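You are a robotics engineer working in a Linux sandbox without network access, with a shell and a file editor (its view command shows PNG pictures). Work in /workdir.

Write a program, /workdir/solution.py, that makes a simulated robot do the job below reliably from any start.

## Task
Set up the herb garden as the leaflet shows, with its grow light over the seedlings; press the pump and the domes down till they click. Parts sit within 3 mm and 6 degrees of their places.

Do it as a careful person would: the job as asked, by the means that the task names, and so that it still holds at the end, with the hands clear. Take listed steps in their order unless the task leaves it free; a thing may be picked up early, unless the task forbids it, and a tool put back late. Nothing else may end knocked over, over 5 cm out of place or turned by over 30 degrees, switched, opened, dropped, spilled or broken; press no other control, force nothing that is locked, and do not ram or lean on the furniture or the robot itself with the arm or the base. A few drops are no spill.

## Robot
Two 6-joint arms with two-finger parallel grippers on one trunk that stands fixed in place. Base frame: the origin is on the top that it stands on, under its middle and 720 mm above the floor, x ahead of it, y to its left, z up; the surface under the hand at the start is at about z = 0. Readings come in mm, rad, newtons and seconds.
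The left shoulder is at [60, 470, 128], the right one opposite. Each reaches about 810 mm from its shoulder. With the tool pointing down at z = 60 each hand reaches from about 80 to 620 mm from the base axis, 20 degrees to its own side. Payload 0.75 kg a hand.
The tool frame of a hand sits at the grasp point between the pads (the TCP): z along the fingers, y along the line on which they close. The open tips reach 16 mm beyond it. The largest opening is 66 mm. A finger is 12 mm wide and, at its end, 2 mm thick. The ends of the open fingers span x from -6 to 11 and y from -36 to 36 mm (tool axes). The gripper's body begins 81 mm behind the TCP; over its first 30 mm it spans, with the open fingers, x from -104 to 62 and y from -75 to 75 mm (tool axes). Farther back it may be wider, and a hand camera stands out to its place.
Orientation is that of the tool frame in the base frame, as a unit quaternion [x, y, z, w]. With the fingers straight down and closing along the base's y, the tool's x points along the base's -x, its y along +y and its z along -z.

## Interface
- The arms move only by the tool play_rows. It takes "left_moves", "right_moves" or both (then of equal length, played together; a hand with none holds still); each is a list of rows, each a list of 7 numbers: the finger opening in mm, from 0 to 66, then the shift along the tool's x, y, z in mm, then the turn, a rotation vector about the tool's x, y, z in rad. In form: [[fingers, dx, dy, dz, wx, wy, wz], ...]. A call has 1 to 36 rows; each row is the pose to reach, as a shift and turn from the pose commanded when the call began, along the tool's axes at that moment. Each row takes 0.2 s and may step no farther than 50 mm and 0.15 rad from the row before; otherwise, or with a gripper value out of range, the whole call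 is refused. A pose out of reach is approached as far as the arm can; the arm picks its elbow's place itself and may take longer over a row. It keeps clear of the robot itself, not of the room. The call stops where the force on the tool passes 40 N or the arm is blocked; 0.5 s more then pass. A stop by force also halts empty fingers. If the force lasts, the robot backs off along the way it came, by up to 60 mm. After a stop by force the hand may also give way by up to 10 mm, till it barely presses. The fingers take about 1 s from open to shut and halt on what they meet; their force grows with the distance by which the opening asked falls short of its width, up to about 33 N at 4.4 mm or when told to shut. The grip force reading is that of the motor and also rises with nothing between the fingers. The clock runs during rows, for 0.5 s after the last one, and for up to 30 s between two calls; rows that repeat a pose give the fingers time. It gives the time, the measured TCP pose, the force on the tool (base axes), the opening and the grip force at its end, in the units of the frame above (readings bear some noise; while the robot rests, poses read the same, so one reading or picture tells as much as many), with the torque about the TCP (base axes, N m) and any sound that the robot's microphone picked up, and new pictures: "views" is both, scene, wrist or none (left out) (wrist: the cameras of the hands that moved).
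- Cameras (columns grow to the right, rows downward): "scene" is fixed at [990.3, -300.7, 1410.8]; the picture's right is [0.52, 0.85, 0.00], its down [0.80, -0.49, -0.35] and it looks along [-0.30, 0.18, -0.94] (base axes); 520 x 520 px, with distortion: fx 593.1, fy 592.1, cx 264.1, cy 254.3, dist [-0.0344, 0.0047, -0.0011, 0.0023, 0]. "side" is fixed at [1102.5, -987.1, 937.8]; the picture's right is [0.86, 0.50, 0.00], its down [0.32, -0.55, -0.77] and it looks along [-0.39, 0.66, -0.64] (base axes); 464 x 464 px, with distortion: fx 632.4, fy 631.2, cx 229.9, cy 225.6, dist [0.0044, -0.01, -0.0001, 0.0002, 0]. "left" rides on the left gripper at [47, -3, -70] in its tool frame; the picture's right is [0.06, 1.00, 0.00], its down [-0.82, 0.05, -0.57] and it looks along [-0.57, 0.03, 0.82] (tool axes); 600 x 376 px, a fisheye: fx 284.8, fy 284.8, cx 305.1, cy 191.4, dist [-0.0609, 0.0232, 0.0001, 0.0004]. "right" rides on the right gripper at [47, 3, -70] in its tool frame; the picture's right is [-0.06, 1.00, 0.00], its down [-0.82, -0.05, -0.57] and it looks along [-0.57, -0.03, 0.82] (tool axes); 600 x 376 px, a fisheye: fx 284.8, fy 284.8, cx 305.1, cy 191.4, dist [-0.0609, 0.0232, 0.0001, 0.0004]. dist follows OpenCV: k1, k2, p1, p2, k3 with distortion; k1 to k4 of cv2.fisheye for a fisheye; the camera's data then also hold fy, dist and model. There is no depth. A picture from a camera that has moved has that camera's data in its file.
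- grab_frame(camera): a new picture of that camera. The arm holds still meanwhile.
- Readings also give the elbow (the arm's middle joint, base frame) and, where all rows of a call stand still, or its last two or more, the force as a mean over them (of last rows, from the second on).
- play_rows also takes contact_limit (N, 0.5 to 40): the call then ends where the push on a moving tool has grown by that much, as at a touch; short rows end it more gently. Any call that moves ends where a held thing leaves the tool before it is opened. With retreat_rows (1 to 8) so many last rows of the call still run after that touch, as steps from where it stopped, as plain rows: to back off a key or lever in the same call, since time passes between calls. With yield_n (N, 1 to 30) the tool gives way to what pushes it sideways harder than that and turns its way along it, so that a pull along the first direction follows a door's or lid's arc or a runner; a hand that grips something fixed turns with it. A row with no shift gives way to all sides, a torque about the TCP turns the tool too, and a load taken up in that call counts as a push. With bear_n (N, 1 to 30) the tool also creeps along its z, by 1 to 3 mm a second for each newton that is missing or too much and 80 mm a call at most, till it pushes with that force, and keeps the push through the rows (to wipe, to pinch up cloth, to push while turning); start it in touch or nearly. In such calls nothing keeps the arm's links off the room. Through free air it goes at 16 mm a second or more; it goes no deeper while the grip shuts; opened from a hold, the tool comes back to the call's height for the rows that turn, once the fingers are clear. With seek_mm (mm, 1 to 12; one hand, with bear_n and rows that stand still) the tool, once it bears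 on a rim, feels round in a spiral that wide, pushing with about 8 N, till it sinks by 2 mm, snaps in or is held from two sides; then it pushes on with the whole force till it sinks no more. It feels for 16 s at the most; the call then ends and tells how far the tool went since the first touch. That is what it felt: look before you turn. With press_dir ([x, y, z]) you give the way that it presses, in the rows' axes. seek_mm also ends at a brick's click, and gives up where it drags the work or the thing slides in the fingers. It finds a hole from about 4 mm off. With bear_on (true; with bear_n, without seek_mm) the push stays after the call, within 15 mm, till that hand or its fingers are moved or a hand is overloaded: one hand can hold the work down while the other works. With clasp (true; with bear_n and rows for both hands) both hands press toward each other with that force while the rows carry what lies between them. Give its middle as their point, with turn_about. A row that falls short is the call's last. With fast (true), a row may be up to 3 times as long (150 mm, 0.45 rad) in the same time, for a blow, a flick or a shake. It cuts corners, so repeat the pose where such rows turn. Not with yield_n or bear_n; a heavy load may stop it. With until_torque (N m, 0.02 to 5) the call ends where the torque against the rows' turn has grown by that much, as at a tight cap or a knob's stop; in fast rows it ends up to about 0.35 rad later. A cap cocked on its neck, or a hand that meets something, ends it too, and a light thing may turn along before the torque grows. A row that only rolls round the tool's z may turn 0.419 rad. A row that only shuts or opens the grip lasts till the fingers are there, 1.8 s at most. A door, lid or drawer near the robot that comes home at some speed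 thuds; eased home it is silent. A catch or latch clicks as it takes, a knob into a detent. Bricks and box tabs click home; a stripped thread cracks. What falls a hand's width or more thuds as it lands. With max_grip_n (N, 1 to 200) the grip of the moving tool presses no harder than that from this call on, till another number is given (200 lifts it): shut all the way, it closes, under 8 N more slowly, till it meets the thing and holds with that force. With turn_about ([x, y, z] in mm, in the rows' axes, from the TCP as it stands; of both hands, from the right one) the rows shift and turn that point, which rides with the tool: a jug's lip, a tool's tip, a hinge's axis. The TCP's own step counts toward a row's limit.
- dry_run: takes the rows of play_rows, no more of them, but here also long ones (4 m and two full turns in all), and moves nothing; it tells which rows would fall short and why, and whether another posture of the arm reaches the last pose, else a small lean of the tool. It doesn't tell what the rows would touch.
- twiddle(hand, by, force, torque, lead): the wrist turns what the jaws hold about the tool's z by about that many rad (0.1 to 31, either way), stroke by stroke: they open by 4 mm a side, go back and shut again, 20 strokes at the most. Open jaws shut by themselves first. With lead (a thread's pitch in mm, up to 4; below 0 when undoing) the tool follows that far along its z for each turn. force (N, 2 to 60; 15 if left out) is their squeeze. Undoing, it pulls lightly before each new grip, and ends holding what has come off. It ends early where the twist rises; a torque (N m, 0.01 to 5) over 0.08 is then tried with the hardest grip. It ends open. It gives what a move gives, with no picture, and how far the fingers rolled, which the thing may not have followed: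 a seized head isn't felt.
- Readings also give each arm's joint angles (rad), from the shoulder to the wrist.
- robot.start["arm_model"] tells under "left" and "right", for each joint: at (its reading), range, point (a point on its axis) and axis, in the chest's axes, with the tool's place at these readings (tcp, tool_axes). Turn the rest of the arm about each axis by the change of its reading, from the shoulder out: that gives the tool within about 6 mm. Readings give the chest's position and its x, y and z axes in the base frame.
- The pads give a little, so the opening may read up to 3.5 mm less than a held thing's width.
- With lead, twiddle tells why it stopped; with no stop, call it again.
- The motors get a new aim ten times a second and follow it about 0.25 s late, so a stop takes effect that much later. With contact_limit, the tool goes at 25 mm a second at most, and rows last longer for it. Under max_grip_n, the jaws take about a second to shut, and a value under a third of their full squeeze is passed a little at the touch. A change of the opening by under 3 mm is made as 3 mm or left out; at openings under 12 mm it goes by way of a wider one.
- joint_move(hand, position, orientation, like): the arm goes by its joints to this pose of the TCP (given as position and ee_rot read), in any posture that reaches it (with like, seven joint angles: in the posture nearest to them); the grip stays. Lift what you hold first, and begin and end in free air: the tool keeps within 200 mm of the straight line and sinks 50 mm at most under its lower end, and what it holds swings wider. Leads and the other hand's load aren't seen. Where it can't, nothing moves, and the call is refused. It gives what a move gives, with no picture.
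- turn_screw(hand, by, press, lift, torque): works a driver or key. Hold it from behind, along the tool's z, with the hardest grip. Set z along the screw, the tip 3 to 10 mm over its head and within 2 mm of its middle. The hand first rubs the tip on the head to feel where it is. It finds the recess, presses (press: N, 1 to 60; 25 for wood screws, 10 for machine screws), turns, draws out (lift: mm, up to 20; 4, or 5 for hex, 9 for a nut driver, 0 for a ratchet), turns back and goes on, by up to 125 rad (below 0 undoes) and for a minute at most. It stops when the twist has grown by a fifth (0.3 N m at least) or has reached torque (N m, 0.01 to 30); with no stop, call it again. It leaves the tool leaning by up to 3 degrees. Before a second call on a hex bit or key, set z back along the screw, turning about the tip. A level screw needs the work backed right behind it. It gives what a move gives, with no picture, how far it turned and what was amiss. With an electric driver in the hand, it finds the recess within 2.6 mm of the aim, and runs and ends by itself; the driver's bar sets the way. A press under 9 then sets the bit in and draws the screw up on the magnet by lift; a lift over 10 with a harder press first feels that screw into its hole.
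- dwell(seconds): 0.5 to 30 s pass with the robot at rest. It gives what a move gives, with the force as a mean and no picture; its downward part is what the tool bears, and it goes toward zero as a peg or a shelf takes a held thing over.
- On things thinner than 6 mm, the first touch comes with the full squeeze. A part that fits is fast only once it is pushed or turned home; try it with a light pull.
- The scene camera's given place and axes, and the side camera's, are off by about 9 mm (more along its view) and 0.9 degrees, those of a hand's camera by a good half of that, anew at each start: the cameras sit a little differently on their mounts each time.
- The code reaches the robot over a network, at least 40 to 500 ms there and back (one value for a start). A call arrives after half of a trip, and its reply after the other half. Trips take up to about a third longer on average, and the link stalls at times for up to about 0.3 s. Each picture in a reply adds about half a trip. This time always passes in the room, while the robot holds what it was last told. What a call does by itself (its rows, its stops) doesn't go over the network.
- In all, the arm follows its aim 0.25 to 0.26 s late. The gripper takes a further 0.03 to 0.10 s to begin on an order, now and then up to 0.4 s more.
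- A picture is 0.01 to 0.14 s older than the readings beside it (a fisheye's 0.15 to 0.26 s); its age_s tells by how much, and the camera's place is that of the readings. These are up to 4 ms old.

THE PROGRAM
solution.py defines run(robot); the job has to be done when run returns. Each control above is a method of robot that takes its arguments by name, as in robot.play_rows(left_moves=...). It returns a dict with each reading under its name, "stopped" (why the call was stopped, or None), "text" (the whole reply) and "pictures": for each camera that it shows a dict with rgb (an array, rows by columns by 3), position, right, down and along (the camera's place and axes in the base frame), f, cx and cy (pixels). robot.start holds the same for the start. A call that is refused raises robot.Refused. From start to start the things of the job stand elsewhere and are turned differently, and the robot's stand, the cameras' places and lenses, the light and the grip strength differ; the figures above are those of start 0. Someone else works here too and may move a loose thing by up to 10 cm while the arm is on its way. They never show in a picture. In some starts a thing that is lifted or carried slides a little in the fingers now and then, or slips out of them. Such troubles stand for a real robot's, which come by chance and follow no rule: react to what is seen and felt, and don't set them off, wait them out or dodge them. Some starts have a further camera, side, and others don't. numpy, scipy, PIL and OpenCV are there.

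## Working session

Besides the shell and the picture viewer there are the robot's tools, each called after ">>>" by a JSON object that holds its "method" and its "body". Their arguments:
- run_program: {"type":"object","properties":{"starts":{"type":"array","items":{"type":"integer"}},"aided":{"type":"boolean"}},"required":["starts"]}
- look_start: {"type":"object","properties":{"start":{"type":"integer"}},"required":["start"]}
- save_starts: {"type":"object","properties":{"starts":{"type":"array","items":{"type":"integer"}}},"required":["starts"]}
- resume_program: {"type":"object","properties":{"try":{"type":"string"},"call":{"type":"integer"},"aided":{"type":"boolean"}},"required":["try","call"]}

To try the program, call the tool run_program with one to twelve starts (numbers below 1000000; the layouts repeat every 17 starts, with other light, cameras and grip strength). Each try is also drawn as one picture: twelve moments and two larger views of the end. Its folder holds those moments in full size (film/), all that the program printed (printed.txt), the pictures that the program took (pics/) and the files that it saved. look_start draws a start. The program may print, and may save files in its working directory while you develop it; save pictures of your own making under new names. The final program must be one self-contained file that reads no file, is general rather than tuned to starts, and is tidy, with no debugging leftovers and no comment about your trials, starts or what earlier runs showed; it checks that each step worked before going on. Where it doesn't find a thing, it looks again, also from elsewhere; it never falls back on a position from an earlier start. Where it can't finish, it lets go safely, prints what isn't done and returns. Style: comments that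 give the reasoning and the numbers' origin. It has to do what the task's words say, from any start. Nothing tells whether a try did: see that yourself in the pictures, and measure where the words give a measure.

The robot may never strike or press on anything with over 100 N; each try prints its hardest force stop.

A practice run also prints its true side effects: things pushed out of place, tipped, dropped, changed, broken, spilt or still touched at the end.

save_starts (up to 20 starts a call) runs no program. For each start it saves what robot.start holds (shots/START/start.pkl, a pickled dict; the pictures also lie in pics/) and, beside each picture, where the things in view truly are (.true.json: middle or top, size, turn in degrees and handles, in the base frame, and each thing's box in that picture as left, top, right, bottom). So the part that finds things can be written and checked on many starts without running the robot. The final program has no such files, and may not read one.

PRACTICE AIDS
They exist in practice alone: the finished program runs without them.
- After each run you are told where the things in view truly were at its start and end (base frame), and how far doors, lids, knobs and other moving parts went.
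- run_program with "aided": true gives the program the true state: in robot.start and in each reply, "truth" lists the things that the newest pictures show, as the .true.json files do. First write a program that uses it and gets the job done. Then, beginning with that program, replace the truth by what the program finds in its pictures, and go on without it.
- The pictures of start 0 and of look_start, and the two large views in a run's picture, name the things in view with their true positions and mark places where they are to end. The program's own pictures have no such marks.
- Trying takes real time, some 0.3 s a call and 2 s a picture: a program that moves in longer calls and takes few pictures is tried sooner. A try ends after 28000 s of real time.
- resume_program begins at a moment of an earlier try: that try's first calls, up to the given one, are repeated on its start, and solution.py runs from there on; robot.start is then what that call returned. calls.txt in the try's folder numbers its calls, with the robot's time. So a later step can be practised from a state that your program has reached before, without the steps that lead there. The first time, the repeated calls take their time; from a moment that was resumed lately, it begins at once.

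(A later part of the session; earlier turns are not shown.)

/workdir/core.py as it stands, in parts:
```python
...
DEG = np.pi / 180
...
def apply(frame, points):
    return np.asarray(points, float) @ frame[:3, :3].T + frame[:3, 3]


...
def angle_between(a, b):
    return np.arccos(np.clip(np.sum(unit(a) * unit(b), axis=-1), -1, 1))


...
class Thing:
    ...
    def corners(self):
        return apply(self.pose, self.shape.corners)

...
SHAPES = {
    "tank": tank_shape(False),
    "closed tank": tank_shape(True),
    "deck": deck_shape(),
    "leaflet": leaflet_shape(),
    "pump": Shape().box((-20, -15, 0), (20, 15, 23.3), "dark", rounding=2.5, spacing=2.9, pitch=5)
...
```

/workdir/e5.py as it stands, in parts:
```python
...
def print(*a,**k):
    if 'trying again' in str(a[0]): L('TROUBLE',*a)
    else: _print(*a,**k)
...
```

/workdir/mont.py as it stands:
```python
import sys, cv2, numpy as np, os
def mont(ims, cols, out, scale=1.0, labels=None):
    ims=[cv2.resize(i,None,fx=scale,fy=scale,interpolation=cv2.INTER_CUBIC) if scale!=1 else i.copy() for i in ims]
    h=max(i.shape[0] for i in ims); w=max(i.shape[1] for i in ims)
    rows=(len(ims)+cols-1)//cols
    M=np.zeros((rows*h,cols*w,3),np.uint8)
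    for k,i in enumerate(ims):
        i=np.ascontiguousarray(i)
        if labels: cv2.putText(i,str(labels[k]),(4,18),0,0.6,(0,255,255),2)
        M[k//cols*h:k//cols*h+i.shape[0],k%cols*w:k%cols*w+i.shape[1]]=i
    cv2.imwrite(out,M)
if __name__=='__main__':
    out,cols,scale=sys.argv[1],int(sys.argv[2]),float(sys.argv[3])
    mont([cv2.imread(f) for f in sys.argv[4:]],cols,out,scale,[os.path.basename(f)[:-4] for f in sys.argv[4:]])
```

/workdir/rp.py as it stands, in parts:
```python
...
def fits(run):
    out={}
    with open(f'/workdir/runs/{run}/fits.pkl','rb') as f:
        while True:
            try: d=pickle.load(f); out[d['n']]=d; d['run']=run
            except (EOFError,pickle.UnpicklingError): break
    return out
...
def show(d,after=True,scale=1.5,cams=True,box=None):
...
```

View /workdir/view/a.png

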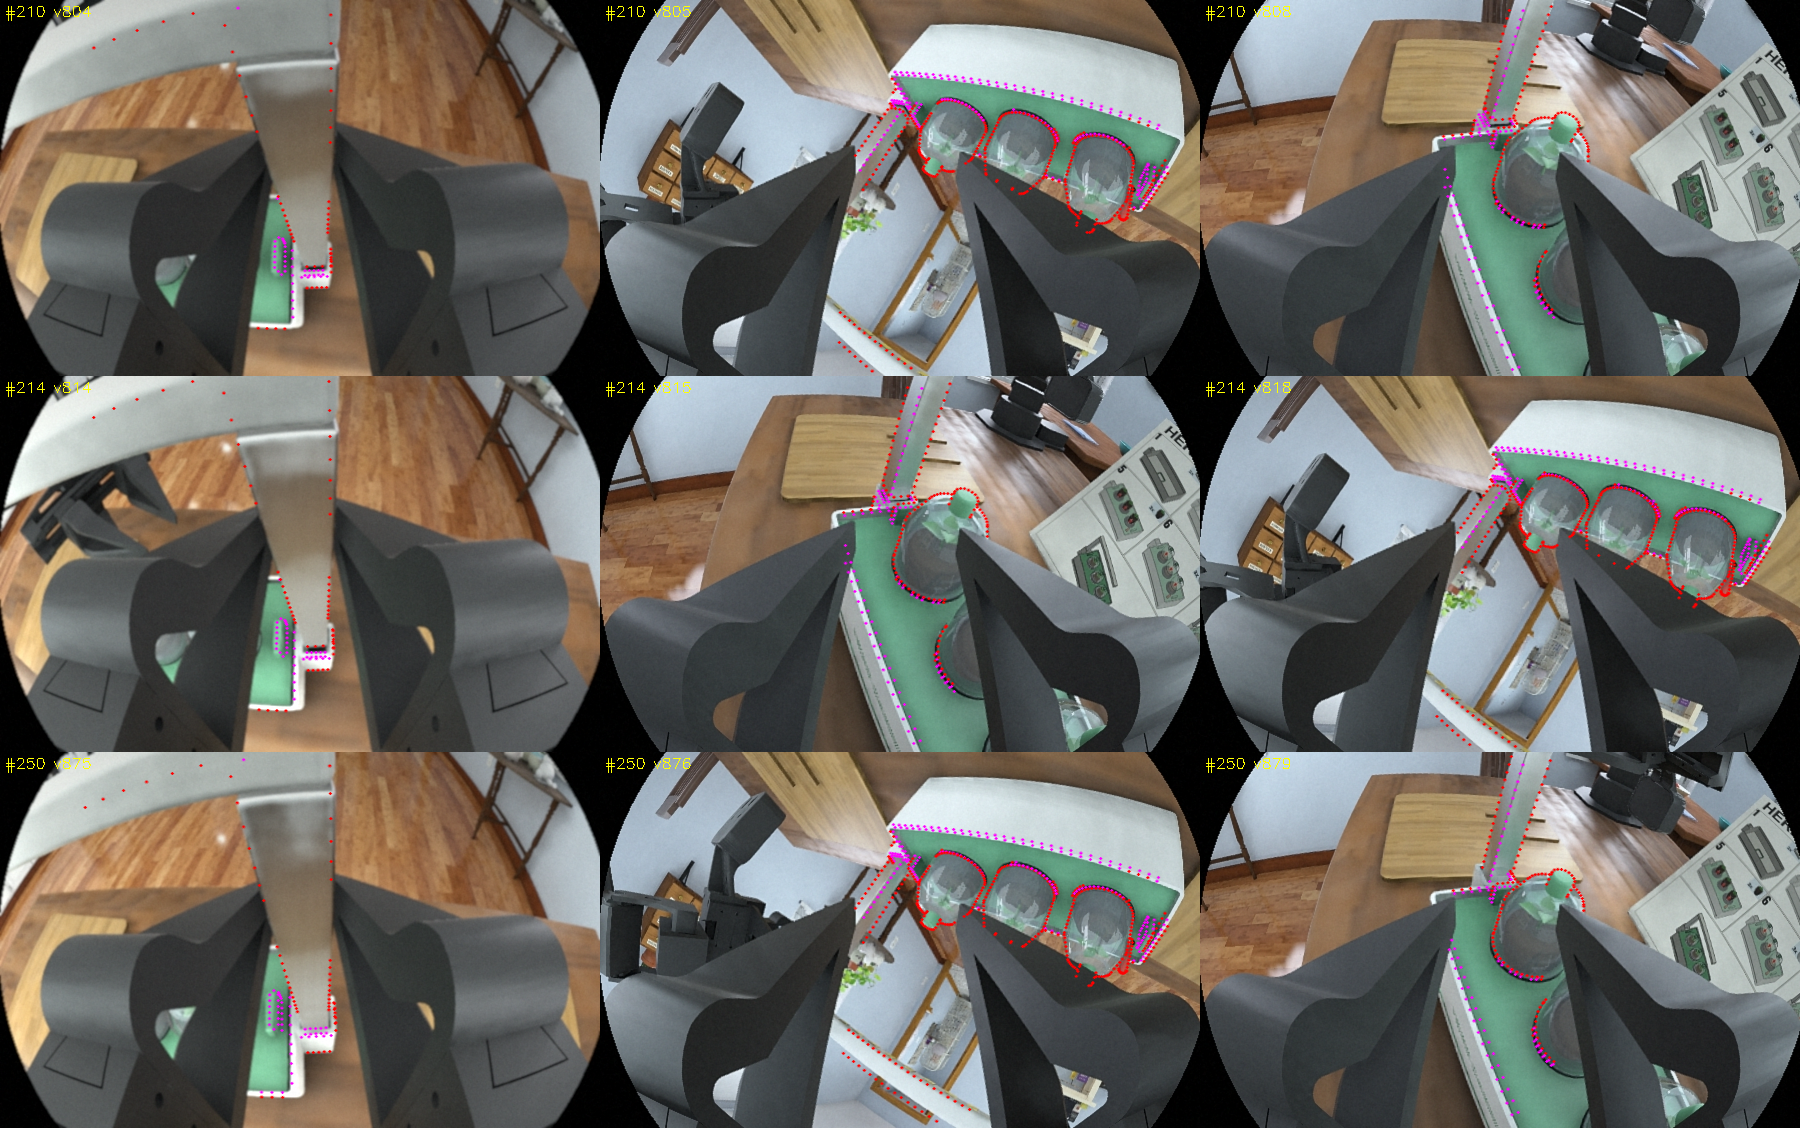

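```bash
cd /workdir && cat > /tmp/t3.py <<'E'
from rp import *
import sys
for run in sys.argv[1:]:
    F=fits(run); print(run); n=0
    last={}
    for d in F.values():
        if any(d['things'][i][0]=='light' for ids,_,_ in d['freedoms'] for i in ids) and d['calls']>200: last[d['calls']]=d
    for c,d in last.items():
        if len(d['views'])==1 and len(d['freedoms'][0][0])>3: continue
        P={k:b for k,a,b in d['things'].values()}
        T={t['name']:t for t in d['truth']}
        if 'grow light' not in T or 'light' not in P: continue
        L=P['light']; cs=apply(L,SHAPES['light'].corners); tz=P['tank'][2,3]; t=T['grow light']
        print(' ',c,len(d['views']),'est z %.1f %.1f tilt %.1f'%(cs[:,2].min()-tz,cs[:,2].max()-tz,angle_between(L[:3,2],Z)/DEG),'| true',t['foot_top_z'],t['tilt'],'| d',(apply(L,SHAPES['light'].corners.min(0)/2+SHAPES['light'].corners.max(0)/2)-np.array(t['centre'])-(apply(P['tank'],SHAPES['tank'].corners.min(0)/2+SHAPES['tank'].corners.max(0)/2)-np.array(T.get('herb garden tank',{'centre':[np.nan]*3})['centre']))).round(1))
        n+=1
        if n>13: break
E
./py /tmp/t3.py 014_start7 014_start1 014_start10 014_start15 014_start16; cat src/60_vision.py
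```

```text
014_start7
  756 2 est z 5.1 25.8 tilt 89.5 | true [8.0, 26.0] 90 | d [10.3 -2.3 -0.8]
  759 3 est z 4.5 26.7 tilt 88.8 | true [8.0, 26.0] 90 | d [10. -3. -1.]
  766 1 est z 31.7 55.3 tilt 90.3 | true [33.0, 51.0] 90 | d [ 9.4 -2.6  1.6]
  768 1 est z 262.4 484.7 tilt 66.5 | true [182.0, 482.0] 67 | d [ 4.  -1.   2.8]
  773 2 est z 260.0 482.1 tilt 66.6 | true [183.0, 483.0] 66 | d [-0.4  3.2 -0.4]
  776 3 est z 260.3 482.0 tilt 66.5 | true [182.0, 483.0] 66 | d [-0.5  4.  -0.5]
  785 1 est z 259.4 482.2 tilt 66.7 | true [184.0, 484.0] 67 | d [ 1.2  2.  -1.6]
  795 3 est z 159.4 374.5 tilt 0.6 | true [164.0, 378.0] 1 | d [ 1.8  1.4 -3.7]
  801 3 est z 101.9 315.6 tilt 1.8 | true [92.0, 307.0] 3 | d [3.1 2.7 7.3]
  808 3 est z 92.5 305.8 tilt 0.7 | true [85.0, 299.0] 3 | d [3.1 2.1 7. ]
  818 3 est z 92.6 306.0 tilt 1.1 | true [84.0, 299.0] 3 | d [2.6 3.  7.3]
  824 3 est z 90.3 303.8 tilt 1.5 | true [84.0, 298.0] 3 | d [1.  2.5 5.9]
  832 3 est z 90.9 304.1 tilt 0.5 | true [84.0, 299.0] 2 | d [0.3 2.6 5.1]
  838 3 est z 91.2 304.6 tilt 0.9 | true [87.0, 300.0] 2 | d [1.3 1.6 3.3]
014_start1
  843 2 est z 6.3 26.0 tilt 89.5 | true [8.0, 26.0] 90 | d [ 5.1 -1.  -0.4]
  846 3 est z 6.8 26.0 tilt 89.7 | true [8.0, 26.0] 90 | d [ 5.3 -0.7 -0.1]
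  855 1 est z 29.8 52.8 tilt 88.8 | true [33.0, 53.0] 90 | d [ 5.1 -1.5 -0.9]
  857 1 est z 220.7 407.0 tilt 48.1 | true [91.0, 408.0] 48 | d [ 0.5 -1.  -0.2]
  862 2 est z 221.9 408.3 tilt 48.2 | true [92.0, 409.0] 48 | d [-0.3  1.4  0.1]
  864 3 est z 223.0 408.8 tilt 48.0 | true [92.0, 409.0] 48 | d [-0.2  1.3 -0.3]
  876 1 est z 224.4 409.5 tilt 47.9 | true [93.0, 410.0] 48 | d [-0.1  0.1  0.5]
  884 3 est z 158.6 372.3 tilt 3.1 | true [160.0, 374.0] 2 | d [-1.5  1.1 -1.3]
  889 3 est z 98.0 311.2 tilt 0.6 | true [97.0, 311.0] 1 | d [-0.9  0.9  0.6]
  895 3 est z 90.4 304.7 tilt 0.4 | true [92.0, 304.0] 0 | d [-2.3  1.   0. ]
  901 3 est z 78.4 291.5 tilt 0.2 | true [76.0, 291.0] 1 | d [-1.3  1.4  1. ]
  911 3 est z 29.4 244.0 tilt 0.4 | true [30.0, 242.0] 1 | d [-1.5  1.2  1.2]
  920 2 est z 29.0 242.4 tilt 1.1 | true [27.0, 242.0] 1 | d [ 0.5 -0.8 -0.4]
014_start10
  833 2 est z 6.0 25.5 tilt 89.6 | true [8.0, 26.0] 90 | d [-1.3 -3.  -0.5]
  835 3 est z 5.9 26.5 tilt 89.5 | true [8.0, 26.0] 90 | d [-1.4 -2.8  0.1]
  841 1 est z 29.1 51.6 tilt 88.7 | true [33.0, 52.0] 90 | d [-0.9 -2.3 -1.8]
  843 1 est z 272.3 502.9 tilt 86.0 | true [262.0, 505.0] 86 | d [ 3.  -4.7 -1.5]
  848 2 est z 274.1 505.0 tilt 86.1 | true [263.0, 506.0] 86 | d [ 2.8 -2.7 -1.3]
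  852 3 est z 274.2 505.0 tilt 86.1 | true [262.0, 506.0] 86 | d [ 3.1 -1.6 -0.4]
  861 1 est z 274.2 505.2 tilt 85.6 | true [261.0, 506.0] 86 | d [ 2.8 -2.6 -0. ]
  871 3 est z 150.3 363.7 tilt 1.3 | true [156.0, 369.0] 0 | d [ 3.9  0.1 -4.5]
  877 3 est z 96.6 312.0 tilt 0.6 | true [100.0, 312.0] 0 | d [ 2.7  1.  -1.2]
  885 3 est z 91.7 305.3 tilt 0.2 | true [94.0, 307.0] 1 | d [ 2.6 -0.2 -1. ]
  892 3 est z 91.6 304.8 tilt 0.3 | true [94.0, 306.0] 0 | d [ 1.4 -0.5 -1.3]
  899 3 est z 82.7 297.9 tilt 0.5 | true [85.0, 299.0] 1 | d [ 1.6  0.1 -1.2]
  905 3 est z 91.1 305.7 tilt 0.4 | true [95.0, 308.0] 1 | d [ 2.4 -0.9 -3.1]
  913 3 est z 77.0 290.1 tilt 0.2 | true [80.0, 293.0] 0 | d [ 1.7 -0.7 -2.2]
014_start15
  717 2 est z 8.1 26.8 tilt 90.2 | true [8.0, 26.0] 90 | d [ 2.3 -4.4  0.6]
  719 3 est z 8.5 26.9 tilt 90.1 | true [8.0, 26.0] 90 | d [ 2.6 -4.3  0.8]
  726 1 est z 30.1 50.6 tilt 89.3 | true [32.0, 50.0] 90 | d [ 1.9 -4.  -0.1]
  728 1 est z 203.1 500.8 tilt 113.3 | true [203.0, 500.0] 113 | d [ 0.8 -3.1  0.3]
  733 2 est z 205.1 503.6 tilt 113.4 | true [206.0, 504.0] 113 | d [-1.   0.5 -0.3]
  735 3 est z 205.2 503.6 tilt 113.3 | true [207.0, 505.0] 113 | d [-0.8  1.3 -1.2]
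  743 1 est z 205.4 502.5 tilt 112.7 | true [207.0, 504.0] 113 | d [ 0.1  2.1 -1.7]
  751 3 est z 159.1 372.3 tilt 0.6 | true [161.0, 373.0] 0 | d [-1.5  1.4 -1.1]
  756 3 est z 100.5 313.8 tilt 0.7 | true [100.0, 313.0] 0 | d [-0.6  1.  -0.3]
  765 3 est z 92.4 305.5 tilt 0.4 | true [95.0, 307.0] 0 | d [-0.5  1.1 -2.3]
  770 3 est z 78.3 291.5 tilt 0.6 | true [80.0, 293.0] 0 | d [-0.3  0.2 -1.5]
  780 3 est z 29.5 242.7 tilt 0.6 | true [30.0, 242.0] 0 | d [-0.6  1.4  0.3]
  789 2 est z 29.2 242.7 tilt 1.3 | true [27.0, 242.0] 1 | d [-0.8 -0.2 -0.7]
014_start16
  755 2 est z 5.7 25.8 tilt 89.4 | true [8.0, 26.0] 90 | d [ 1.3 -0.1 -0.7]
  757 3 est z 7.5 26.0 tilt 89.9 | true [8.0, 26.0] 90 | d [1.4 0.3 0.1]
  765 1 est z 32.8 52.4 tilt 90.1 | true [34.0, 53.0] 90 | d [ 1.9  0.8 -0.2]
  774 3 est z 158.9 372.1 tilt 0.6 | true [160.0, 374.0] 1 | d [ 3.8 -0.8 -2.1]
  779 3 est z 102.6 316.8 tilt 1.0 | true [103.0, 316.0] 1 | d [ 2.3 -1.3  1.2]
  787 3 est z 90.3 303.8 tilt 0.2 | true [92.0, 304.0] 0 | d [ 1.9 -1.3 -0.5]
  792 3 est z 77.9 291.1 tilt 0.6 | true [79.0, 292.0] 0 | d [ 2.7 -0.6 -0.2]
  802 3 est z 29.0 242.9 tilt 0.7 | true [30.0, 243.0] 1 | d [ 1.4 -0.6 -0.5]
  812 2 est z 29.1 242.6 tilt 1.1 | true [27.0, 242.0] 1 | d [ 0.7 -0.1  0.1]


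# ------------------------------------------------------------------ vision

def ramp(value, zero, one):
    return np.clip((value - zero) / (one - zero), 0, 1)


def likeness(colour, tint):
    """How much (0 to 1) tints look like a colour. A tint is log(red / green), log(blue / green) and
    the brightness over that of the table, whose wood reads about (0.25, -0.31, 1)."""
    red, blue, bright = tint[..., 0], tint[..., 1], tint[..., 2]
    warm = red - blue
    grey = ramp(warm, 0.26, 0.1) * ramp(red, -0.26, -0.16) * ramp(blue, 0.35, 0.2)
    if colour == "dark":
        return grey * ramp(bright, 1.15, 0.85)
    if colour == "white":
        return grey * ramp(bright, 0.7, 1.1)
    if colour == "glass":
        return ramp(warm, 0.42, 0.22) * ramp(red, -0.26, -0.16) * ramp(bright, 0.7, 1.1)
    if colour == "peat":
        return ramp(warm, 0.08, 0.2) * ramp(warm, 0.6, 0.42) * ramp(bright, 0.9, 0.62)
    if colour == "mint":
        return ramp(red, -0.12, -0.26) * ramp(blue, -0.46, -0.34) * ramp(blue, 0.02, -0.07)
    if colour == "leaf":
        return ramp(red, -0.12, -0.3) * ramp(blue, -0.32, -0.48)
    if colour == "red":
        return ramp(red, 0.42, 0.7)
    if colour == "blue":
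        return ramp(blue, 0.18, 0.36) * ramp(red, -0.1, -0.25)
    if colour == "paper":               # with all its print, it is anything but wood
        return ramp(warm, 0.4, 0.25)
    return np.full(red.shape, 0.5)      # bare metal mirrors whatever is near


def tints(view):
    """The picture's tints, less the camera's colour cast; the wood in view sets the exposure."""
    if "tints" not in view.cache:
        logs = np.log(cv2.GaussianBlur(view.rgb.astype(np.float32), (0, 0), 0.7) + 6)
        tint = np.stack([logs[..., 0] - logs[..., 1], logs[..., 2] - logs[..., 1], np.exp(logs[..., 1])], -1)
        some = tint[::6, ::6].reshape(-1, 3)
        wood = some[(some[:, 0] > 0.1) & (some[:, 0] < 0.45) & (some[:, 1] < -0.15)]
        tint[..., :2] -= view.cast
        tint[..., 2] /= np.clip(np.median(wood[:, 2]), 80, 150) if len(wood) > 100 else 115
        view.cache["tints"] = tint
    return view.cache["tints"]


def colour_cast(views):
    """The tint of the white things on the table: the tank, the leaflet and the light."""
    white = []
    for view in views:
        pixels = np.mgrid[4:view.rgb.shape[1]:4, 4:view.rgb.shape[0]:4].reshape(2, -1).T
        on_table = (view.rays(pixels)[:, 2] < -0.5) & (view.at_height(pixels, 0)[:, 0] < 680)
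        colours = view.rgb[pixels[on_table, 1], pixels[on_table, 0]] + 6.0
        colours = colours[(colours[:, 1] > 140) & (colours.max(1) < 255)]
        white.append(np.log(colours[:, [0, 2]] / colours[:, 1:2]))
    white, cast = np.vstack(white), np.zeros(2)
    for within in (0.2, 0.15, 0.1, 0.07):
        near = norm(white - cast) < within
        cast = np.median(white[near], 0) if near.sum() > 50 else cast
    return cast


def free_pixels(view):
    """Where the picture shows neither a hand nor the black beyond the fisheye's circle."""
    if "free" not in view.cache:
        pixels = np.mgrid[2:view.rgb.shape[0]:4, 2:view.rgb.shape[1]:4][::-1].transpose(1, 2, 0)
        rays = view.rays(pixels.reshape(-1, 2))
        free = (rays @ view.pose[:3, 2] > 0.57) & ~hidden(view.place, view.place + 600 * rays, view.cover)
        free = cv2.erode(free.reshape(pixels.shape[:2]).astype(np.uint8), np.ones((5, 5), np.uint8))
        view.cache["free"] = cv2.resize(free, view.rgb.shape[1::-1], interpolation=cv2.INTER_NEAREST)
    return view.cache["free"]


def sample(image, pixels):
    flat = pixels.reshape(-1, pixels.shape[-2], 2).astype(np.float32)
    values = cv2.remap(image, flat, None, cv2.INTER_LINEAR, borderMode=cv2.BORDER_REPLICATE)
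    return values.reshape(pixels.shape[:-1] + image.shape[2:])


def in_picture(view, points, border=4):
    seen = local(view.pose, points)
    pixels = view.pixels_of(seen)
    inside = ((pixels > border) & (pixels < np.array(view.rgb.shape[1::-1]) - border - 1)).all(-1)
    return inside & (seen[..., 2] > 0.57 * norm(seen))      # the fisheye's circle ends at about 58 degrees


def hidden(eye, points, things):
    """Which points the things hide from the eye."""
    result = np.zeros(len(points), bool)
    for thing in things:
        near = thing.in_sight_lines(eye, points) & ~result
        if near.any():
            entry = thing.shape.crossings(local(thing.pose, eye), local(thing.pose, points[near])).min(1)
            result[near] = (1 - entry) * norm(points[near] - eye) > 2
    return result


def contour(shape, frame, view, others):
    """The visible points of a shape's edges: their places, the directions across them (outward),
    their colours, and whether the same colour lies beyond."""
    eye = local(frame, view.place)
    edges = shape.edges
    sight = unit(eye - edges[:, :3])
    facing_a, facing_b = np.sum(edges[:, 6:9] * sight, 1), np.sum(edges[:, 9:12] * sight, 1)
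    crease = (np.minimum(facing_a, facing_b) > 0.15) & (edges[:, 15] == 0) & (edges[:, 12] < 1)
    chosen = np.flatnonzero(((facing_a > 0) != (facing_b > 0)) | crease)
    edges, sight, crease = edges[chosen], sight[chosen], crease[chosen]
    out = np.cross(edges[:, 3:6], sight)
    usable = norm(out) > 0.3
    out = unit(out) * np.sign(np.sum(out * (edges[:, 6:9] + edges[:, 9:12]), 1))[:, None]
    points = edges[:, :3] + out * edges[:, 12:13]
    entry = shape.crossings(eye, points + out * np.where(crease, 0, 1.0)[:, None])
    entry[edges[:, 14:15] == np.arange(entry.shape[1])] = np.inf
    usable &= (entry.min(1) - 1) * norm(points - eye) > np.where(crease, -1.5, 0.5)
    alike = crease | (np.isfinite(entry.min(1)) & (np.array(shape.colours)[entry.argmin(1)] == edges[:, 13]))
    points, out = apply(frame, points), out @ frame[:3, :3].T
    usable &= in_picture(view, points)
    margin = out * (3 * norm(points - view.place) / view.focal[0])[:, None]
    for probe in (points + margin, points - margin):
        usable[usable] = ~hidden(view.place, probe[usable], others)
    return points[usable], out[usable], edges[usable, 13].astype(int), alike[usable]


def edge_offsets(view, points, out, colours, alike, reach):
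    """How far outward (mm) of each contour point the picture's edge lies, the size of a pixel there,
    and how clear (0 to 1) the edge is. The search goes so many mm either way."""
    pixel = norm(points - view.place) / view.focal[0]
    span = max(2.5, reach / np.median(pixel))
    step = max(0.5, span / 16)
    offsets = np.arange(-round((span + 2) / step), round((span + 2) / step) + 1) * step
    tint = sample(tints(view), view.project(points[:, None] + out[:, None] * (pixel[:, None] * offsets)[..., None]))
    like = np.zeros(tint.shape[:2])
    for colour in set(colours):
        like[colours == colour] = likeness(COLOURS[colour], tint[colours == colour])
    root = np.sqrt(tint[..., 2:]) * np.exp(0.5 * np.concatenate([tint[..., :2], 0 * tint[..., :1]], -1))
    gap = max(1, round(1.75 / step))
    slope = norm(np.gradient(root, axis=1))[:, gap:-gap] / step
    inside, outside = like[:, :-2 * gap], like[:, 2 * gap:]
    fitting = np.where(alike[:, None], 0.4 * np.maximum(inside, outside), inside * (1 - 0.7 * outside))
    clear = slope / (slope + 0.04) * fitting
    peak = (slope[:, 1:-1] >= slope[:, :-2]) & (slope[:, 1:-1] > slope[:, 2:])
    offsets = offsets[gap:-gap]
    score = clear[:, 1:-1] * peak * np.exp(-0.5 * (offsets[1:-1] / span) ** 2)
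    rows, best = np.arange(len(points)), score.argmax(1) + 1
    before, at, after = slope[rows, best - 1], slope[rows, best], slope[rows, best + 1]
    fine = np.clip(0.5 * (before - after) / np.minimum(before - 2 * at + after, -1e-9), -0.5, 0.5)
    return (offsets[best] + fine * step) * pixel, pixel, clear[rows, best] * (score.max(1) > 0)


class Freedom:
    """How far things may move together in a fit: turns about the pivot's axes (degrees), then shifts along them.
    With an anchor, that counts from this pose of the first thing, so that fit after fit can't drift off."""

    def __init__(self, things, pivot, spread, anchor=None):
        self.things, self.pivot = list(things), pivot
        self.spread = np.array(spread) * ([DEG] * 3 + [1] * 3)
        back = np.eye(4) if anchor is None else inverse(pivot) @ anchor @ inverse(things[0].pose) @ pivot
        self.home = twist_to(np.eye(4), back)


def screens(thing, view, scenery):
    return [other for other in scenery + view.cover if other.original is not thing]


def fit(freedoms, views, scenery, reaches, slack=0.7):
    """Move things until their edges lie on those in the pictures, seeking so far (mm) in each round.
    Each camera may give way by its slack (mm), so that what one picture shows keeps its relative place.
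    Leaves each thing's support, and gives the poses to which the cameras gave way."""
    things = {thing: thing.pose for freedom in freedoms for thing in freedom.things}
    pivots = [freedom.pivot for freedom in freedoms] + [view.pose for view in views]
    # The last unknowns are how much fatter each thing looks in each picture: blur moves outlines by a third of a pixel.
    spread = np.concatenate([freedom.spread for freedom in freedoms]
                            + [give * np.array([0.003] * 3 + [1] * 3) for give in np.broadcast_to(slack, len(views))]
                            + [np.full(len(things) * len(views), 0.3)])
    state, home = np.zeros((2, len(spread)))
    home[:6 * len(freedoms)] = np.ravel([freedom.home for freedom in freedoms])
    columns = {thing: [k for k, freedom in enumerate(freedoms) if thing in freedom.things] for thing in things}
    for reach in reaches:
        slopes, found = [np.zeros((0, len(state)))], [np.zeros((0, 6))]
        for (k, thing), (i, view) in itertools.product(enumerate(things), enumerate(views)):
            points, out, colours, alike = contour(thing.shape, thing.pose, view, screens(thing, view, scenery))
            if len(points) < 3:
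                continue
            slope = np.zeros((len(points), len(state)))
            for column in columns[thing] + [len(freedoms) + i]:
                across = out @ pivots[column][:3, :3] * (1 if column < len(freedoms) else -1)
                slope[:, 6 * column:6 * column + 6] = np.c_[np.cross(local(pivots[column], points), across), across]
            offset, pixel, clear = edge_offsets(view, points, out, colours, alike, reach)
            fat = 6 * len(pivots) + k * len(views) + i
            slope[:, fat] = pixel * ~alike
            slopes.append(slope)
            found.append(np.c_[offset - slope[:, fat] * state[fat], pixel, clear, alike, np.tile([k, i], (len(points), 1))])
        slopes, (offset, pixel, clear, alike, thing_of, view_of) = np.vstack(slopes), np.vstack(found).T
        change = np.zeros(len(state))
        for width in (0.8, 0.5, 0.35):
            # Neighbouring edge points share their errors, so each counts as a third.
            weight = clear / 3 / (pixel ** 2 + 0.1) / (1 + ((offset - slopes @ change) / np.maximum(width * reach, 0.6 * pixel)) ** 2)
            change = np.linalg.solve(slopes.T @ (slopes * weight[:, None]) + np.diag(spread ** -2.0),
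                                     slopes.T @ (weight * offset) + (home - state) / spread ** 2)
        state += change
        moved = [pivot @ twisted(np.eye(4), twist) for pivot, twist in zip(pivots, state[:6 * len(pivots)].reshape(-1, 6))]
        for thing, start in things.items():
            thing.pose = start
            for column in columns[thing][::-1]:
                thing.pose = moved[column] @ inverse(pivots[column]) @ thing.pose
        for view, camera in zip(views, moved[len(freedoms):]):
            view.pose = camera
    for view, camera in zip(views, pivots[len(freedoms):]):
        view.pose = camera
    good = np.minimum(clear / 0.25, 1) * np.exp(-0.5 * ((offset - slopes @ change) / np.hypot(0.8, pixel)) ** 2)
    for k, thing in enumerate(things):
        outline = (thing_of == k) & (alike == 0)
        thing.shown, thing.support = outline.sum(), good[outline].sum() / (outline.sum() + 5)
        thing.supports = [(good[outline & (view_of == i)].sum() + 5) / ((outline & (view_of == i)).sum() + 5) for i in range(len(views))]
    return moved[len(freedoms):]
```

```bash
cd /workdir && cat > /tmp/t2.py <<'E'
from rp import *
from mont import mont
import sys
F=fits(sys.argv[1]); ims=[]
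for n in map(int,sys.argv[2:]):
    ims+=show(F[n],scale=1)[:1]
mont(ims,2,'/workdir/view/a.png')
E
./py /tmp/t2.py 014_start7 198 199 203 207; sed -n 1,40p src/80_survey.py
```

```text
# ------------------------------------------------------- looking at the table

STOCK = {"tank": 1, "leaflet": 1, "deck": 1, "light": 1, "pot": 3, "pump": 1, "float": 1, "dome": 3, "seedling": 3}
TABLE_LOW, TABLE_HIGH = np.array([150, -660]), np.array([720, 660])     # as far as the arms could work
COARSE, FINE = (8, 6, 4, 3, 2, 1.5, 1.2), (4, 3, 2, 1.5, 1.2)           # how far the rounds of a fit seek

# Postures of the right arm for the first look round; the left arm mirrors them. They turn every joint
# widely, for the calibration, and keep the hand 170 mm up, over all that lies on the table. Each gives
# waist angle, reach and height of the hand, heading of its lean off the waist, lean and roll.
ROUND_TRIP = [(0, 380, 240, 0, 10, 0), (-5, 520, 200, 0, 25, 0), (-8, 470, 270, 0, 25, 120), (-12, 330, 270, 0, 5, 165),
              (12, 430, 300, 0, 20, 150), (25, 560, 230, 35, 35, 60), (30, 590, 260, 0, 45, 160), (48, 500, 280, 0, 30, 130),
              (45, 600, 260, 0, 55, 0), (35, 430, 220, -40, 15, -50), (42, 520, 210, 0, 10, -100), (20, 500, 190, -55, 30, -150),
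              (45, 380, 260, 0, 5, -150), (28, 330, 330, 0, 45, 0), (8, 450, 260, 50, 40, 100), (20, 360, 200, 0, -10, 150),
              (15, 300, 270, 0, -10, 0)]


def round_trip_posture(side, waist, reach, height, heading, lean, roll):
    waist, heading, roll = np.array([waist, heading, roll]) * (DEG if side == "right" else -DEG)
    place = SHOULDER[side] * [1, 1, 0] + [reach * np.cos(waist), reach * np.sin(waist), height]
    return joints_for(side, pose(place, hand_axes(waist + heading, lean * DEG, roll - heading)))


def right_edge(views, height):
    """The y of the table's right end: the line on which the pictures agree that wood and floor meet."""
    xs, ys = np.r_[170:320:10, 600:680:10], np.arange(-700, -440, 2.0)
    points = np.stack([*np.meshgrid(xs, ys, indexing="ij"), np.full((len(xs), len(ys)), height)], -1)
    steps, counts = np.zeros((len(ys) - 4, 3)), np.full(len(ys) - 4, 20.0)
    for view in views:
        pixels = view.project(points)
        seen = in_picture(view, points) & (sample(free_pixels(view), pixels) > 0) & (norm(points - view.place) < 600)
        tint = sample(tints(view), pixels)
        seen = seen[:, 4:] & seen[:, :-4]
        steps += (np.clip((tint[:, 4:] - tint[:, :-4]) * [1, 1, 0.3], -0.1, 0.1) * seen[..., None]).sum(0)
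        counts += seen.sum(0)
    return ys[2 + (norm(steps) / counts).argmax()]


def block(kind, low, high):
```

View /workdir/view/a.png

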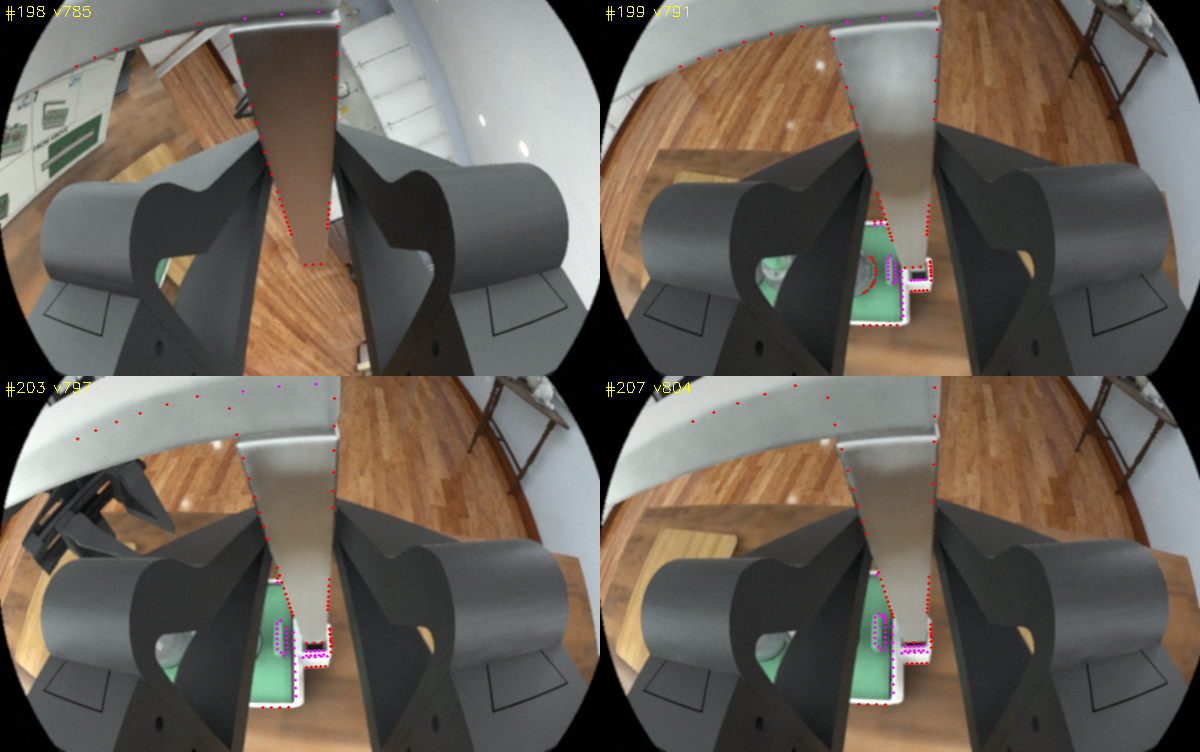

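```bash
cd /workdir; cat > /tmp/t4.py <<'E'
from rp import *
import sys,glob
KEY={'seedling':'basil','light':'grow light'}
def mid(k,P): c=SHAPES[k].corners; return apply(P,(c.min(0)+c.max(0))/2)
for run in sys.argv[1:]:
    F=fits(run); out=[]; last={}
    for d in F.values():
        if len(d['freedoms'])>=2 and abs(d['freedoms'][1][2][4]-0.5)<1e-6 and len(d['views'])>1: last[d['calls']]=d
    E={}
    for c,d in last.items():
        k,a,b=d['things'][d['freedoms'][1][0][0]]
        tank=[p for kk,_,p in d['things'].values() if kk=='tank'][0]
        T=[t for t in d['truth'] if KEY.get(k,k) in t['name'] and 'board' not in t['name'] and (k=='dome')==('dome' in t['name'])]; TT=[t for t in d['truth'] if 'tank' in t['name']]
        if not T or not TT: continue
        est=mid(k,b)-mid('tank',tank)
        e=min((est-(np.array(t['centre'])-TT[0]['centre']) for t in T),key=norm)
        E.setdefault(k,[]).append((d['n'],e))
    for k,v in E.items():
        z=np.array([e[2] for _,e in v]); 
        out.append('%s n%d z%.1f'%(k[:4],len(v),np.median(z))+''.join(' #%d:%.0f'%(n,e[2]) for n,e in [x for x in v if abs(x[1][2])>4][:3]))
    print(run,' | '.join(out))
E
./py /tmp/t4.py $(cd runs; ls -d 012_* 014_*); sed -n 40,256p src/80_survey.py
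```

```text
012_start0 floa n3 z-2.4 | pump n3 z0.3 | deck n6 z0.5 | pot n4 z-0.4 | seed n6 z-0.2 | dome n12 z-0.3 | ligh n1 z-0.6
012_start14 floa n3 z-0.3 | pump n4 z0.3 | deck n10 z0.1 | pot n6 z0.0 | seed n6 z0.2 | dome n8 z-0.4
012_start16 floa n3 z-0.2
012_start2 floa n3 z0.2 | pump n3 z0.4 | deck n2 z0.6 | pot n6 z0.1 | seed n6 z0.5 | dome n12 z0.2 | ligh n31 z-1.6
012_start5 floa n3 z0.5 | pump n3 z-0.3 | deck n2 z0.2 | pot n6 z-0.1 | seed n6 z0.0 | dome n9 z-0.3
012_start6 floa n3 z-0.3 | pump n3 z0.2 | deck n9 z-0.0 | pot n6 z0.3 | seed n6 z-0.4 | dome n14 z0.2
012_start7 floa n3 z-0.2 | pump n3 z-0.2
012_start9 floa n3 z-1.2 | pump n3 z-0.1 | deck n16 z0.3 | pot n6 z0.1 | seed n6 z-0.0 | dome n3 z1.6 | ligh n30 z3.0 #214:4 #229:4 #238:6
014_start1 floa n3 z-0.4 | pump n3 z-0.1 | deck n21 z0.2 #59:-5 | pot n6 z0.2 | seed n6 z-0.3 | dome n10 z-1.1 | ligh n5 z0.6
014_start10 floa n3 z-0.3 | pump n3 z0.4 | deck n9 z-0.1 | pot n6 z-0.1 | seed n6 z0.0 | dome n21 z-0.1 | ligh n8 z-1.2 #236:-5
014_start15 floa n3 z-1.7 | pump n4 z0.6 | deck n7 z0.2 | pot n6 z0.1 | seed n6 z0.3 | dome n13 z0.3 | ligh n5 z-1.1
014_start16 floa n3 z-0.6 | pump n4 z0.3 | deck n9 z0.1 | pot n6 z0.0 | seed n6 z0.1 | dome n10 z0.3 | ligh n5 z-0.5
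014_start4 floa n3 z0.3 | pump n3 z0.7 | deck n9 z0.0 | pot n4 z0.3 | seed n2 z0.7
014_start7 floa n3 z0.2 | pump n3 z0.2 | deck n7 z0.1 | pot n6 z0.1 | seed n6 z0.2 | dome n11 z-0.3 | ligh n101 z5.7 #206:7 #210:7 #214:7
def block(kind, low, high):
    """A space to keep out of."""
    return Thing(kind, np.eye(4), Shape().box(low, high, pitch=500))


def some_points(thing):
    return apply(thing.pose, thing.shape.skin[::len(thing.shape.skin) // 24 + 1])


def verdict(thing, least=0.42):
    """Whether the last fit found the thing, in the newest picture too; None if the pictures show too little of
    its place. Glass has a faint outline."""
    if thing.shown < 15:
        return None
    return bool(min(thing.support, thing.supports[-1] + 0.1) > least * (0.8 if thing.kind == "dome" else 1))


class Watcher(Bench):
    """Moves the arms through free air, and keeps what is known of the table true."""

    def __init__(self, robot):
        super().__init__(robot)
        self.garden = []            # the tank and the parts that are in it
        self.first_place = None     # where the tank stood when it was first seen

    @property
    def tank(self):
        return self.garden[0]

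    @property
    def scenery(self):
        """What stands still and can be seen."""
        return [thing for thing in self.things if thing.kind in STOCK and not self.holder(thing)]

    def holder(self, part):
        return next((arm for arm in self.arms.values() if arm.held is part), None)

    @contextlib.contextmanager
    def keeping_off(self, blocks):
        self.things += blocks
        try:
            yield
        finally:
            self.things = [thing for thing in self.things if thing not in blocks]

    def go(self, arm, goal):
        if np.isnan(goal).any():
            raise Trouble(f"a place is out of the {arm.side} arm's reach")
        path = self.route(arm, goal)
        if path is None and not self.other(arm).held:
            self.park(self.other(arm))
            path = self.route(arm, goal)
        if path is None:
            raise Trouble(f"no free way for the {arm.side} arm")
        if path:
            arm.follow(path)

    def park(self, arm):
        """Take an arm out of the other one's way."""
        goal = round_trip_posture(arm.side, 5, 330, 270, 0, 10, np.clip(arm.q[5] / DEG, -120, 120) * (1 if arm.side == "right" else -1))
        if np.abs(goal - arm.q)[:5].max() > 0.05:
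            path = self.route(arm, goal)
            if path is None:
                raise Trouble(f"the {arm.side} arm can't get clear")
            arm.follow(path)

    def look(self, arm):
        view = View(arm.side, self.robot.grab_frame(camera=arm.side)["pictures"][arm.side])
        view.q = arm.reading
        view.cover = [Thing("fingers", arm.tool, hand_shape(round(arm.opening), False)), *self.other(arm).pieces()]
        view.cover += [Thing(thing.kind, thing.pose, original=thing) for thing in self.things if self.holder(thing)]
        arm.locate(view)
        return view

    def take_stand(self, arm, subject, points, distance, earlier, steep):
        """Go where the camera sees a subject's points from a new side, further off if need be; tells whether there was a way."""
        for stretch in (1, 1.5):
            for goal in itertools.islice(self.vantages(arm, subject, points, distance * stretch, earlier, steep), 3):
                path = self.route(arm, goal)
                if path:
                    arm.follow(path)
                    return True
        return False

    def study(self, arm, subject, points, distance, count, earlier=(), steep=0.6):
        """The earlier views and so many more of a subject's points, as far as there is a way."""
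        views = list(earlier)
        for _ in range(count):
            if self.take_stand(arm, subject, points, distance, views, steep):
                views.append(self.look(arm))
        return views

    def look_round(self, shuffle):
        """Pictures of the whole table from the free hands; with shuffle, from other places than before."""
        views = []
        for arm in self.arms.values():
            if arm.held:
                continue
            for stop in ROUND_TRIP:
                stop = stop + shuffle * self.random.uniform([-6, -40, 0, -15, -12, -25], [6, 40, 30, 15, 8, 25])
                goal = round_trip_posture(arm.side, *stop)
                path = np.isfinite(strain(goal)) and self.arm_gaps(arm, [goal])[0] > MARGIN and self.route(arm, goal)
                if path:
                    arm.follow(path)
                    views.append(self.look(arm))
            self.park(arm)
        return views

    def calibrate(self, views):
        mounts = {side: arm.mount for side, arm in self.arms.items()}
        errors, unsure = adjust(views, [features(view, free_pixels(view)) for view in views], mounts)
        for side, arm in self.arms.items():
            own = [view for view in views if view.name == side]
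            arm.errors, arm.cast = errors[side], colour_cast(own)
            for view in own:
                arm.locate(view)
                view.cache.clear()
        return unsure

    def survey(self):
        """Calibrate the arms and find everything on the table."""
        # Until then the arms keep over a slab as high as the parts, and off the places where leaflet and chair can be.
        self.things = [block("unknown", *corners) for corners in (
            ((150, -700, 0), (720, 700, 125)), ((0, -350, 0), (190, 350, 270)), ((270, -1000, 0), (365, -490, 165)))]
        for arm in self.arms.values():
            self.park(arm)
        views = []
        for attempt in range(3):
            views = views[-34:] + self.look_round(shuffle=attempt > 0)
            self.calibrate(views)
            volume, found = Volume(views, TABLE_LOW, TABLE_HIGH, BOARD / 2), []
            for kind, count in STOCK.items():
                for _ in range(count):
                    thing = search(kind, volume, found)
                    if thing:
                        found.append(thing)
                        volume.take_out(thing)
            missing = [kind for kind, count in STOCK.items() if sum(thing.kind == kind for thing in found) < count]
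            if not missing:
                break
        else:
            raise Trouble("can't find: " + ", ".join(missing))
        self.garden, self.table, self.first_place = found[:1], found[0].pose[2, 3], found[0].centre
        # The back of a chair stands against the table's right end.
        edge = min(right_edge(views, self.table), min(thing.corners[:, 1].min() for thing in found))
        self.things = found + [block("chair", (275, -1100, -50), (362, edge + 8, 165))]

    def refit(self, thing, views, reaches=COARSE):
        """Fit a thing to new pictures, the tank with all that is in it, and give the verdict. If they don't bear it out,
        nothing changes."""
        group = self.garden if thing is self.tank else [thing]
        before = [member.pose for member in group]
        tilt = {"tank": 0.3, "deck": 2, "light": 2}.get(thing.kind, 6)
        lean = np.cross(thing.pose[:3, 2], Z)
        if thing.kind in ROUND and thing.pose[2, 2] > np.cos(5 * DEG):       # what nearly stands upright most likely does
            thing.pose, tilt = pose(thing.centre) @ pose(axes=turn(lean)) @ pose(-thing.centre) @ thing.pose, 1.5
        fit([Freedom(group, pose(thing.centre), [tilt, tilt, 5, 4, 4, 3])], views, self.scenery, reaches)
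        if verdict(thing):
            if thing.kind == "deck":
                set_way_round(thing, views, self.scenery)
            return True
        for member, frame in zip(group, before):
            member.pose = frame
        return verdict(thing)

    def inspect(self, arm, thing):
        """Measure a thing with the camera of the arm that is to work on it, since the two arms disagree by some
        millimetres. Whatever has gone from its place, there or close by, is sought. Gives the views."""
        views = self.study(arm, thing, some_points(thing), 110 + 0.6 * thing.radius, 2)
        if not self.refit(thing, views):
            views = self.study(arm, thing, some_points(thing), 150 + 0.6 * thing.radius, 1, views)
            found = self.refit(thing, views)
            if found is None or (self.holder(thing) and not found):
                raise Trouble(f"the {thing.kind} can't be seen well")
            if not found:
                self.find_again(thing)
                raise Trouble(f"the {thing.kind} was not where it had been")
        for other in self.scenery:
            if other is not thing and other.kind in LEVEL and other not in self.garden and norm(other.centre - thing.centre) < 160 + other.radius:
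                shown = presence(other, views, self.scenery)
                if shown is not None and shown < 0.25:
                    self.find_again(other)
        return views

    def find_again(self, thing):
        """Seek a thing that was moved or has fallen: round its last place, then further off, then all over the table."""
        group = self.garden if thing is self.tank else [thing]
        kind = "closed tank" if any(member.kind == "deck" for member in group[1:]) else thing.kind
        place, views = np.r_[thing.centre[:2], self.table + 20], []
        self.things = [other for other in self.things if other not in group]
        # Meanwhile the arms keep out of where it may be: 100 mm round, as far as another worker would move it.
        half = (thing.high - thing.low).max() / 2 + 100
        top = self.table + 25 + (max(member.corners[:, 2].max() for member in group) if thing is self.tank else min(thing.high[2], 105))
        try:
            with self.keeping_off([block("unknown", place - [half, half, 20], np.r_[place[:2] + half, top])]):
                for reach in (half + 30, half + 200, 1000):
                    if reach < 1000:
                        arm = min(self.arms.values(), key=lambda arm: norm(SHOULDER[arm.side] - place) + 300 * bool(arm.held))
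                        if not self.other(arm).held:
                            self.park(self.other(arm))
                        ring = place + 0.4 * reach * np.array([X, Y, -X, -Y, 0 * X])
                        views = self.study(arm, thing, ring, 190 + 0.3 * reach, 4, views, steep=0.4)
                    else:
                        views += self.look_round(shuffle=True)
                    for base in (BOARD / 2, DECK_TOP)[:1 + (len(self.garden) > 3 and thing is not self.tank)]:
                        volume = Volume(views, np.maximum(place[:2] - reach, TABLE_LOW), np.minimum(place[:2] + reach, TABLE_HIGH), self.table + base)
                        for other in self.scenery:
                            volume.take_out(other)
                        found = search(kind, volume, self.scenery, thing.pose if reach < 1000 else None)
                        if found:
                            move = found.pose @ inverse(thing.pose)
                            for member in group:
                                member.pose = move @ member.pose
                            return
        finally:
            self.things += group
        raise Lost(f"can't find the {thing.kind} again")
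```

```bash
cd /workdir && awk '$1>=195 && $1<=300' runs/014_start1/log.txt | grep -v "fit#" | cut -c1-150 | head -50; echo; awk '$1>=560 && $1<=600' runs/014_start15/log.txt | grep -v "fit#" | cut -c1-150 | head -24; echo;  awk '$1>=509 && $1<=600' runs/014_start16/log.txt | grep -v "fit#" | cut -c1-150 | head -14
```

```text
 195  404   =sight off [1.9 0.3 7.9] tilt [ 0.2 -0.4 -0.1] w 29.0 slip [0.3 1.  0.5]
 200  411   tap [0.3 0.  3.3]
 200  411   =reached 2.4
 201  413    =lower False [ 0.5 -0.7  5. ]
 202  414    =push -7.0 [476.5  53.1  31. ] F[-10.8, 9.3, 1.2]
 203  416    =push -12.0 [476.3  53.3  30.9] F[-3.9, 3.7, 7.2]
 204  417    =push -16.0 [476.4  53.4  30.7] F[11.6, -11.1, 16.4]
 205  419       REPLY None ['heard: snap']
 205  419    =push -20.0 [476.6  53.3  30. ] F[7.9, -8.1, 18.1]
 206  420   =press_home True h 1.2
 214  436 =sits True off [-0.  -0.3 -0.3] tilt [-0.2 -0.4 -0.6] TRUE [0. 1.] z[6.0, 37.0] t0
 214  436 ######## step 3 deck cpu 27
 214  436 =plan [R [[-111.    -0.1   23.3] 5.60] None]
 214  436 lift R deck[ 412.2 -290.3   27. ] [[-111.    -0.1   23.3] 5.60]
 231  470  =grip opening 5.2 lean 15 camup -0.3 at [-111.   -0.   13.]
 233  472 insert R [ 0.  0. 76.]
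 236  485  =watch 2
 240  490  =sight off [-1.9 -2.8 57.2] tilt [-0.5  0.2 -0.5] w 5.2 slip [-0.2  0.1 -0.6]
 245  498  =sight off [ 0.1 -0.2 43.3] tilt [ 0.1  0.4 -0. ] w 5.2 slip [-0.   0.1 -0.8]
 250  505  !! insert Trouble("something is in the hand's way")
 250  505 TROUBLE something is in the hand's way; trying again
 250  505 recover deck[476.   56.1 149.4] False
 251  506 insert R [ 0.  0. 76.]
 254  514  =watch 2
 258  519  =sight off [-0.7 -0.5 54.5] tilt [-0.2 -0.3 -0. ] w 5.2 slip [-0.2  0.1 -0.9]
 263  526  =sight off [ 1.8 -0.3 54.9] tilt [-0.4 -0.5  0.3] w 5.2 slip [-0.3  0.1 -0.9]
 265  529  enter R [ 0.  0. 76.] [[-0.5  0.6  0.8 -0.5  1.6  1.3] [-1.2  0.3  1.5  0.8  1.2 -0.2]] 35
 270  535   =sight off [-0.7 -0.1 29. ] tilt [ 0.4  0.5 -0.4] w 5.2 slip [-0.   0.1 -0.9]
 273  540   tap [ 0.6  0.3 -0.5]
 277  545    =sight off [-0.1 -1.9 29.7] tilt [-0.1  0.1 -0.4] w 5.2 slip [ 0.1  0.1 -0.9]
 277  545   =reached 29.8
 277  545  enter R [ 0.  0. 76.] [[-0.5  0.6  0.8 -0.5  1.6  1.3] [-1.2  0.3  1.5  0.8  1.2 -0.2]] 9
 282  552   =sight off [-0.5 -0.1 10.9] tilt [0.2 0.3 0.3] w 5.2 slip [ 0.1  0.1 -1. ]
 287  560   tap [1.9 1.3 4.8]
 291  564    =sight off [ 1.6 -3.   9. ] tilt [-1.  -0.5 -0.2] w 5.2 slip [ 0.5  0.2 -1.2]
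 291  564   =reached 11.0
 296  571   =sight off [ 0.8  0.2 16.7] tilt [ 0.3 -0.3 -0. ] w 5.2 slip [ 0.3  0.1 -1.1]
 297  574   tap [1.4 0.3 3.8]

 570 1200  =grip opening 12.5 lean 29 camup 0.5 at [ 0. -0. 58.]
 572 1201 insert L [ 0.  0. 83.]
 575 1216  =watch 1
 577 1216  =sight off [-1.5 -2.1 88.6] tilt [ 2.  5. -0.] w 12.2 slip [0.6 0.  2.8]
 580 1220  =sight off [-1.   0.2 48.7] tilt [1.  1.8 0. ] w 12.2 slip [ 2.1 -1.5  2.7]
 581 1223  !! insert Unreachable("a place is out of the arm's reach")
 581 1223 TROUBLE a place is out of the arm's reach; trying again
 581 1223 recover dome[499.7 -11.3 155.4] False
 582 1224 insert L [ 0.  0. 83.]
 582 1224  !! insert Misfit("the dome can't go in as it is held")
 582 1224 TROUBLE the dome can't go in as it is held; trying again
 582 1224 recover dome[499.7 -11.2 158. ] True
 584 1230  set_down L
 593 1248   =lower False [-1.  -0.2 13.7]
 596 1253 =plan [L [[ 5.1 -8.8 66.2] 13.60] None]
 596 1253 lift L dome[417.5 353.5  40.6] [[ 5.1 -8.8 66.2] 13.60]

 509  982    REPLY stopped in row 16 (left hand): the held thing left the tool; the commanded pose is now the measured one ['heard: thud', 'stopped in
 509  982  !! insert Stopped('stopped in row 16 (left hand): the held thing left the tool; the commanded pose is now the measured one')
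 509  982 TROUBLE stopped in row 16 (left hand): the held thing left the tool; the commanded pose is now the measured one; trying again
 509  982 recover dome[510.3  16.9 202.9] False
 511  984  find_again dome[510.2  17.1 202.3]
 519 1003   search dome None
 519 1003   search dome None
 528 1027   search dome None
 528 1027   search dome None
 598 1201   search dome [ 417. -261.   31.] 0.74 up -0.39
 598 1201 =plan [R [[-11.3   0.   57.4] 13.60] None]
 598 1201 lift R dome[ 417.4 -261.1   31.4] [[-11.3   0.   57.4] 13.60]
```

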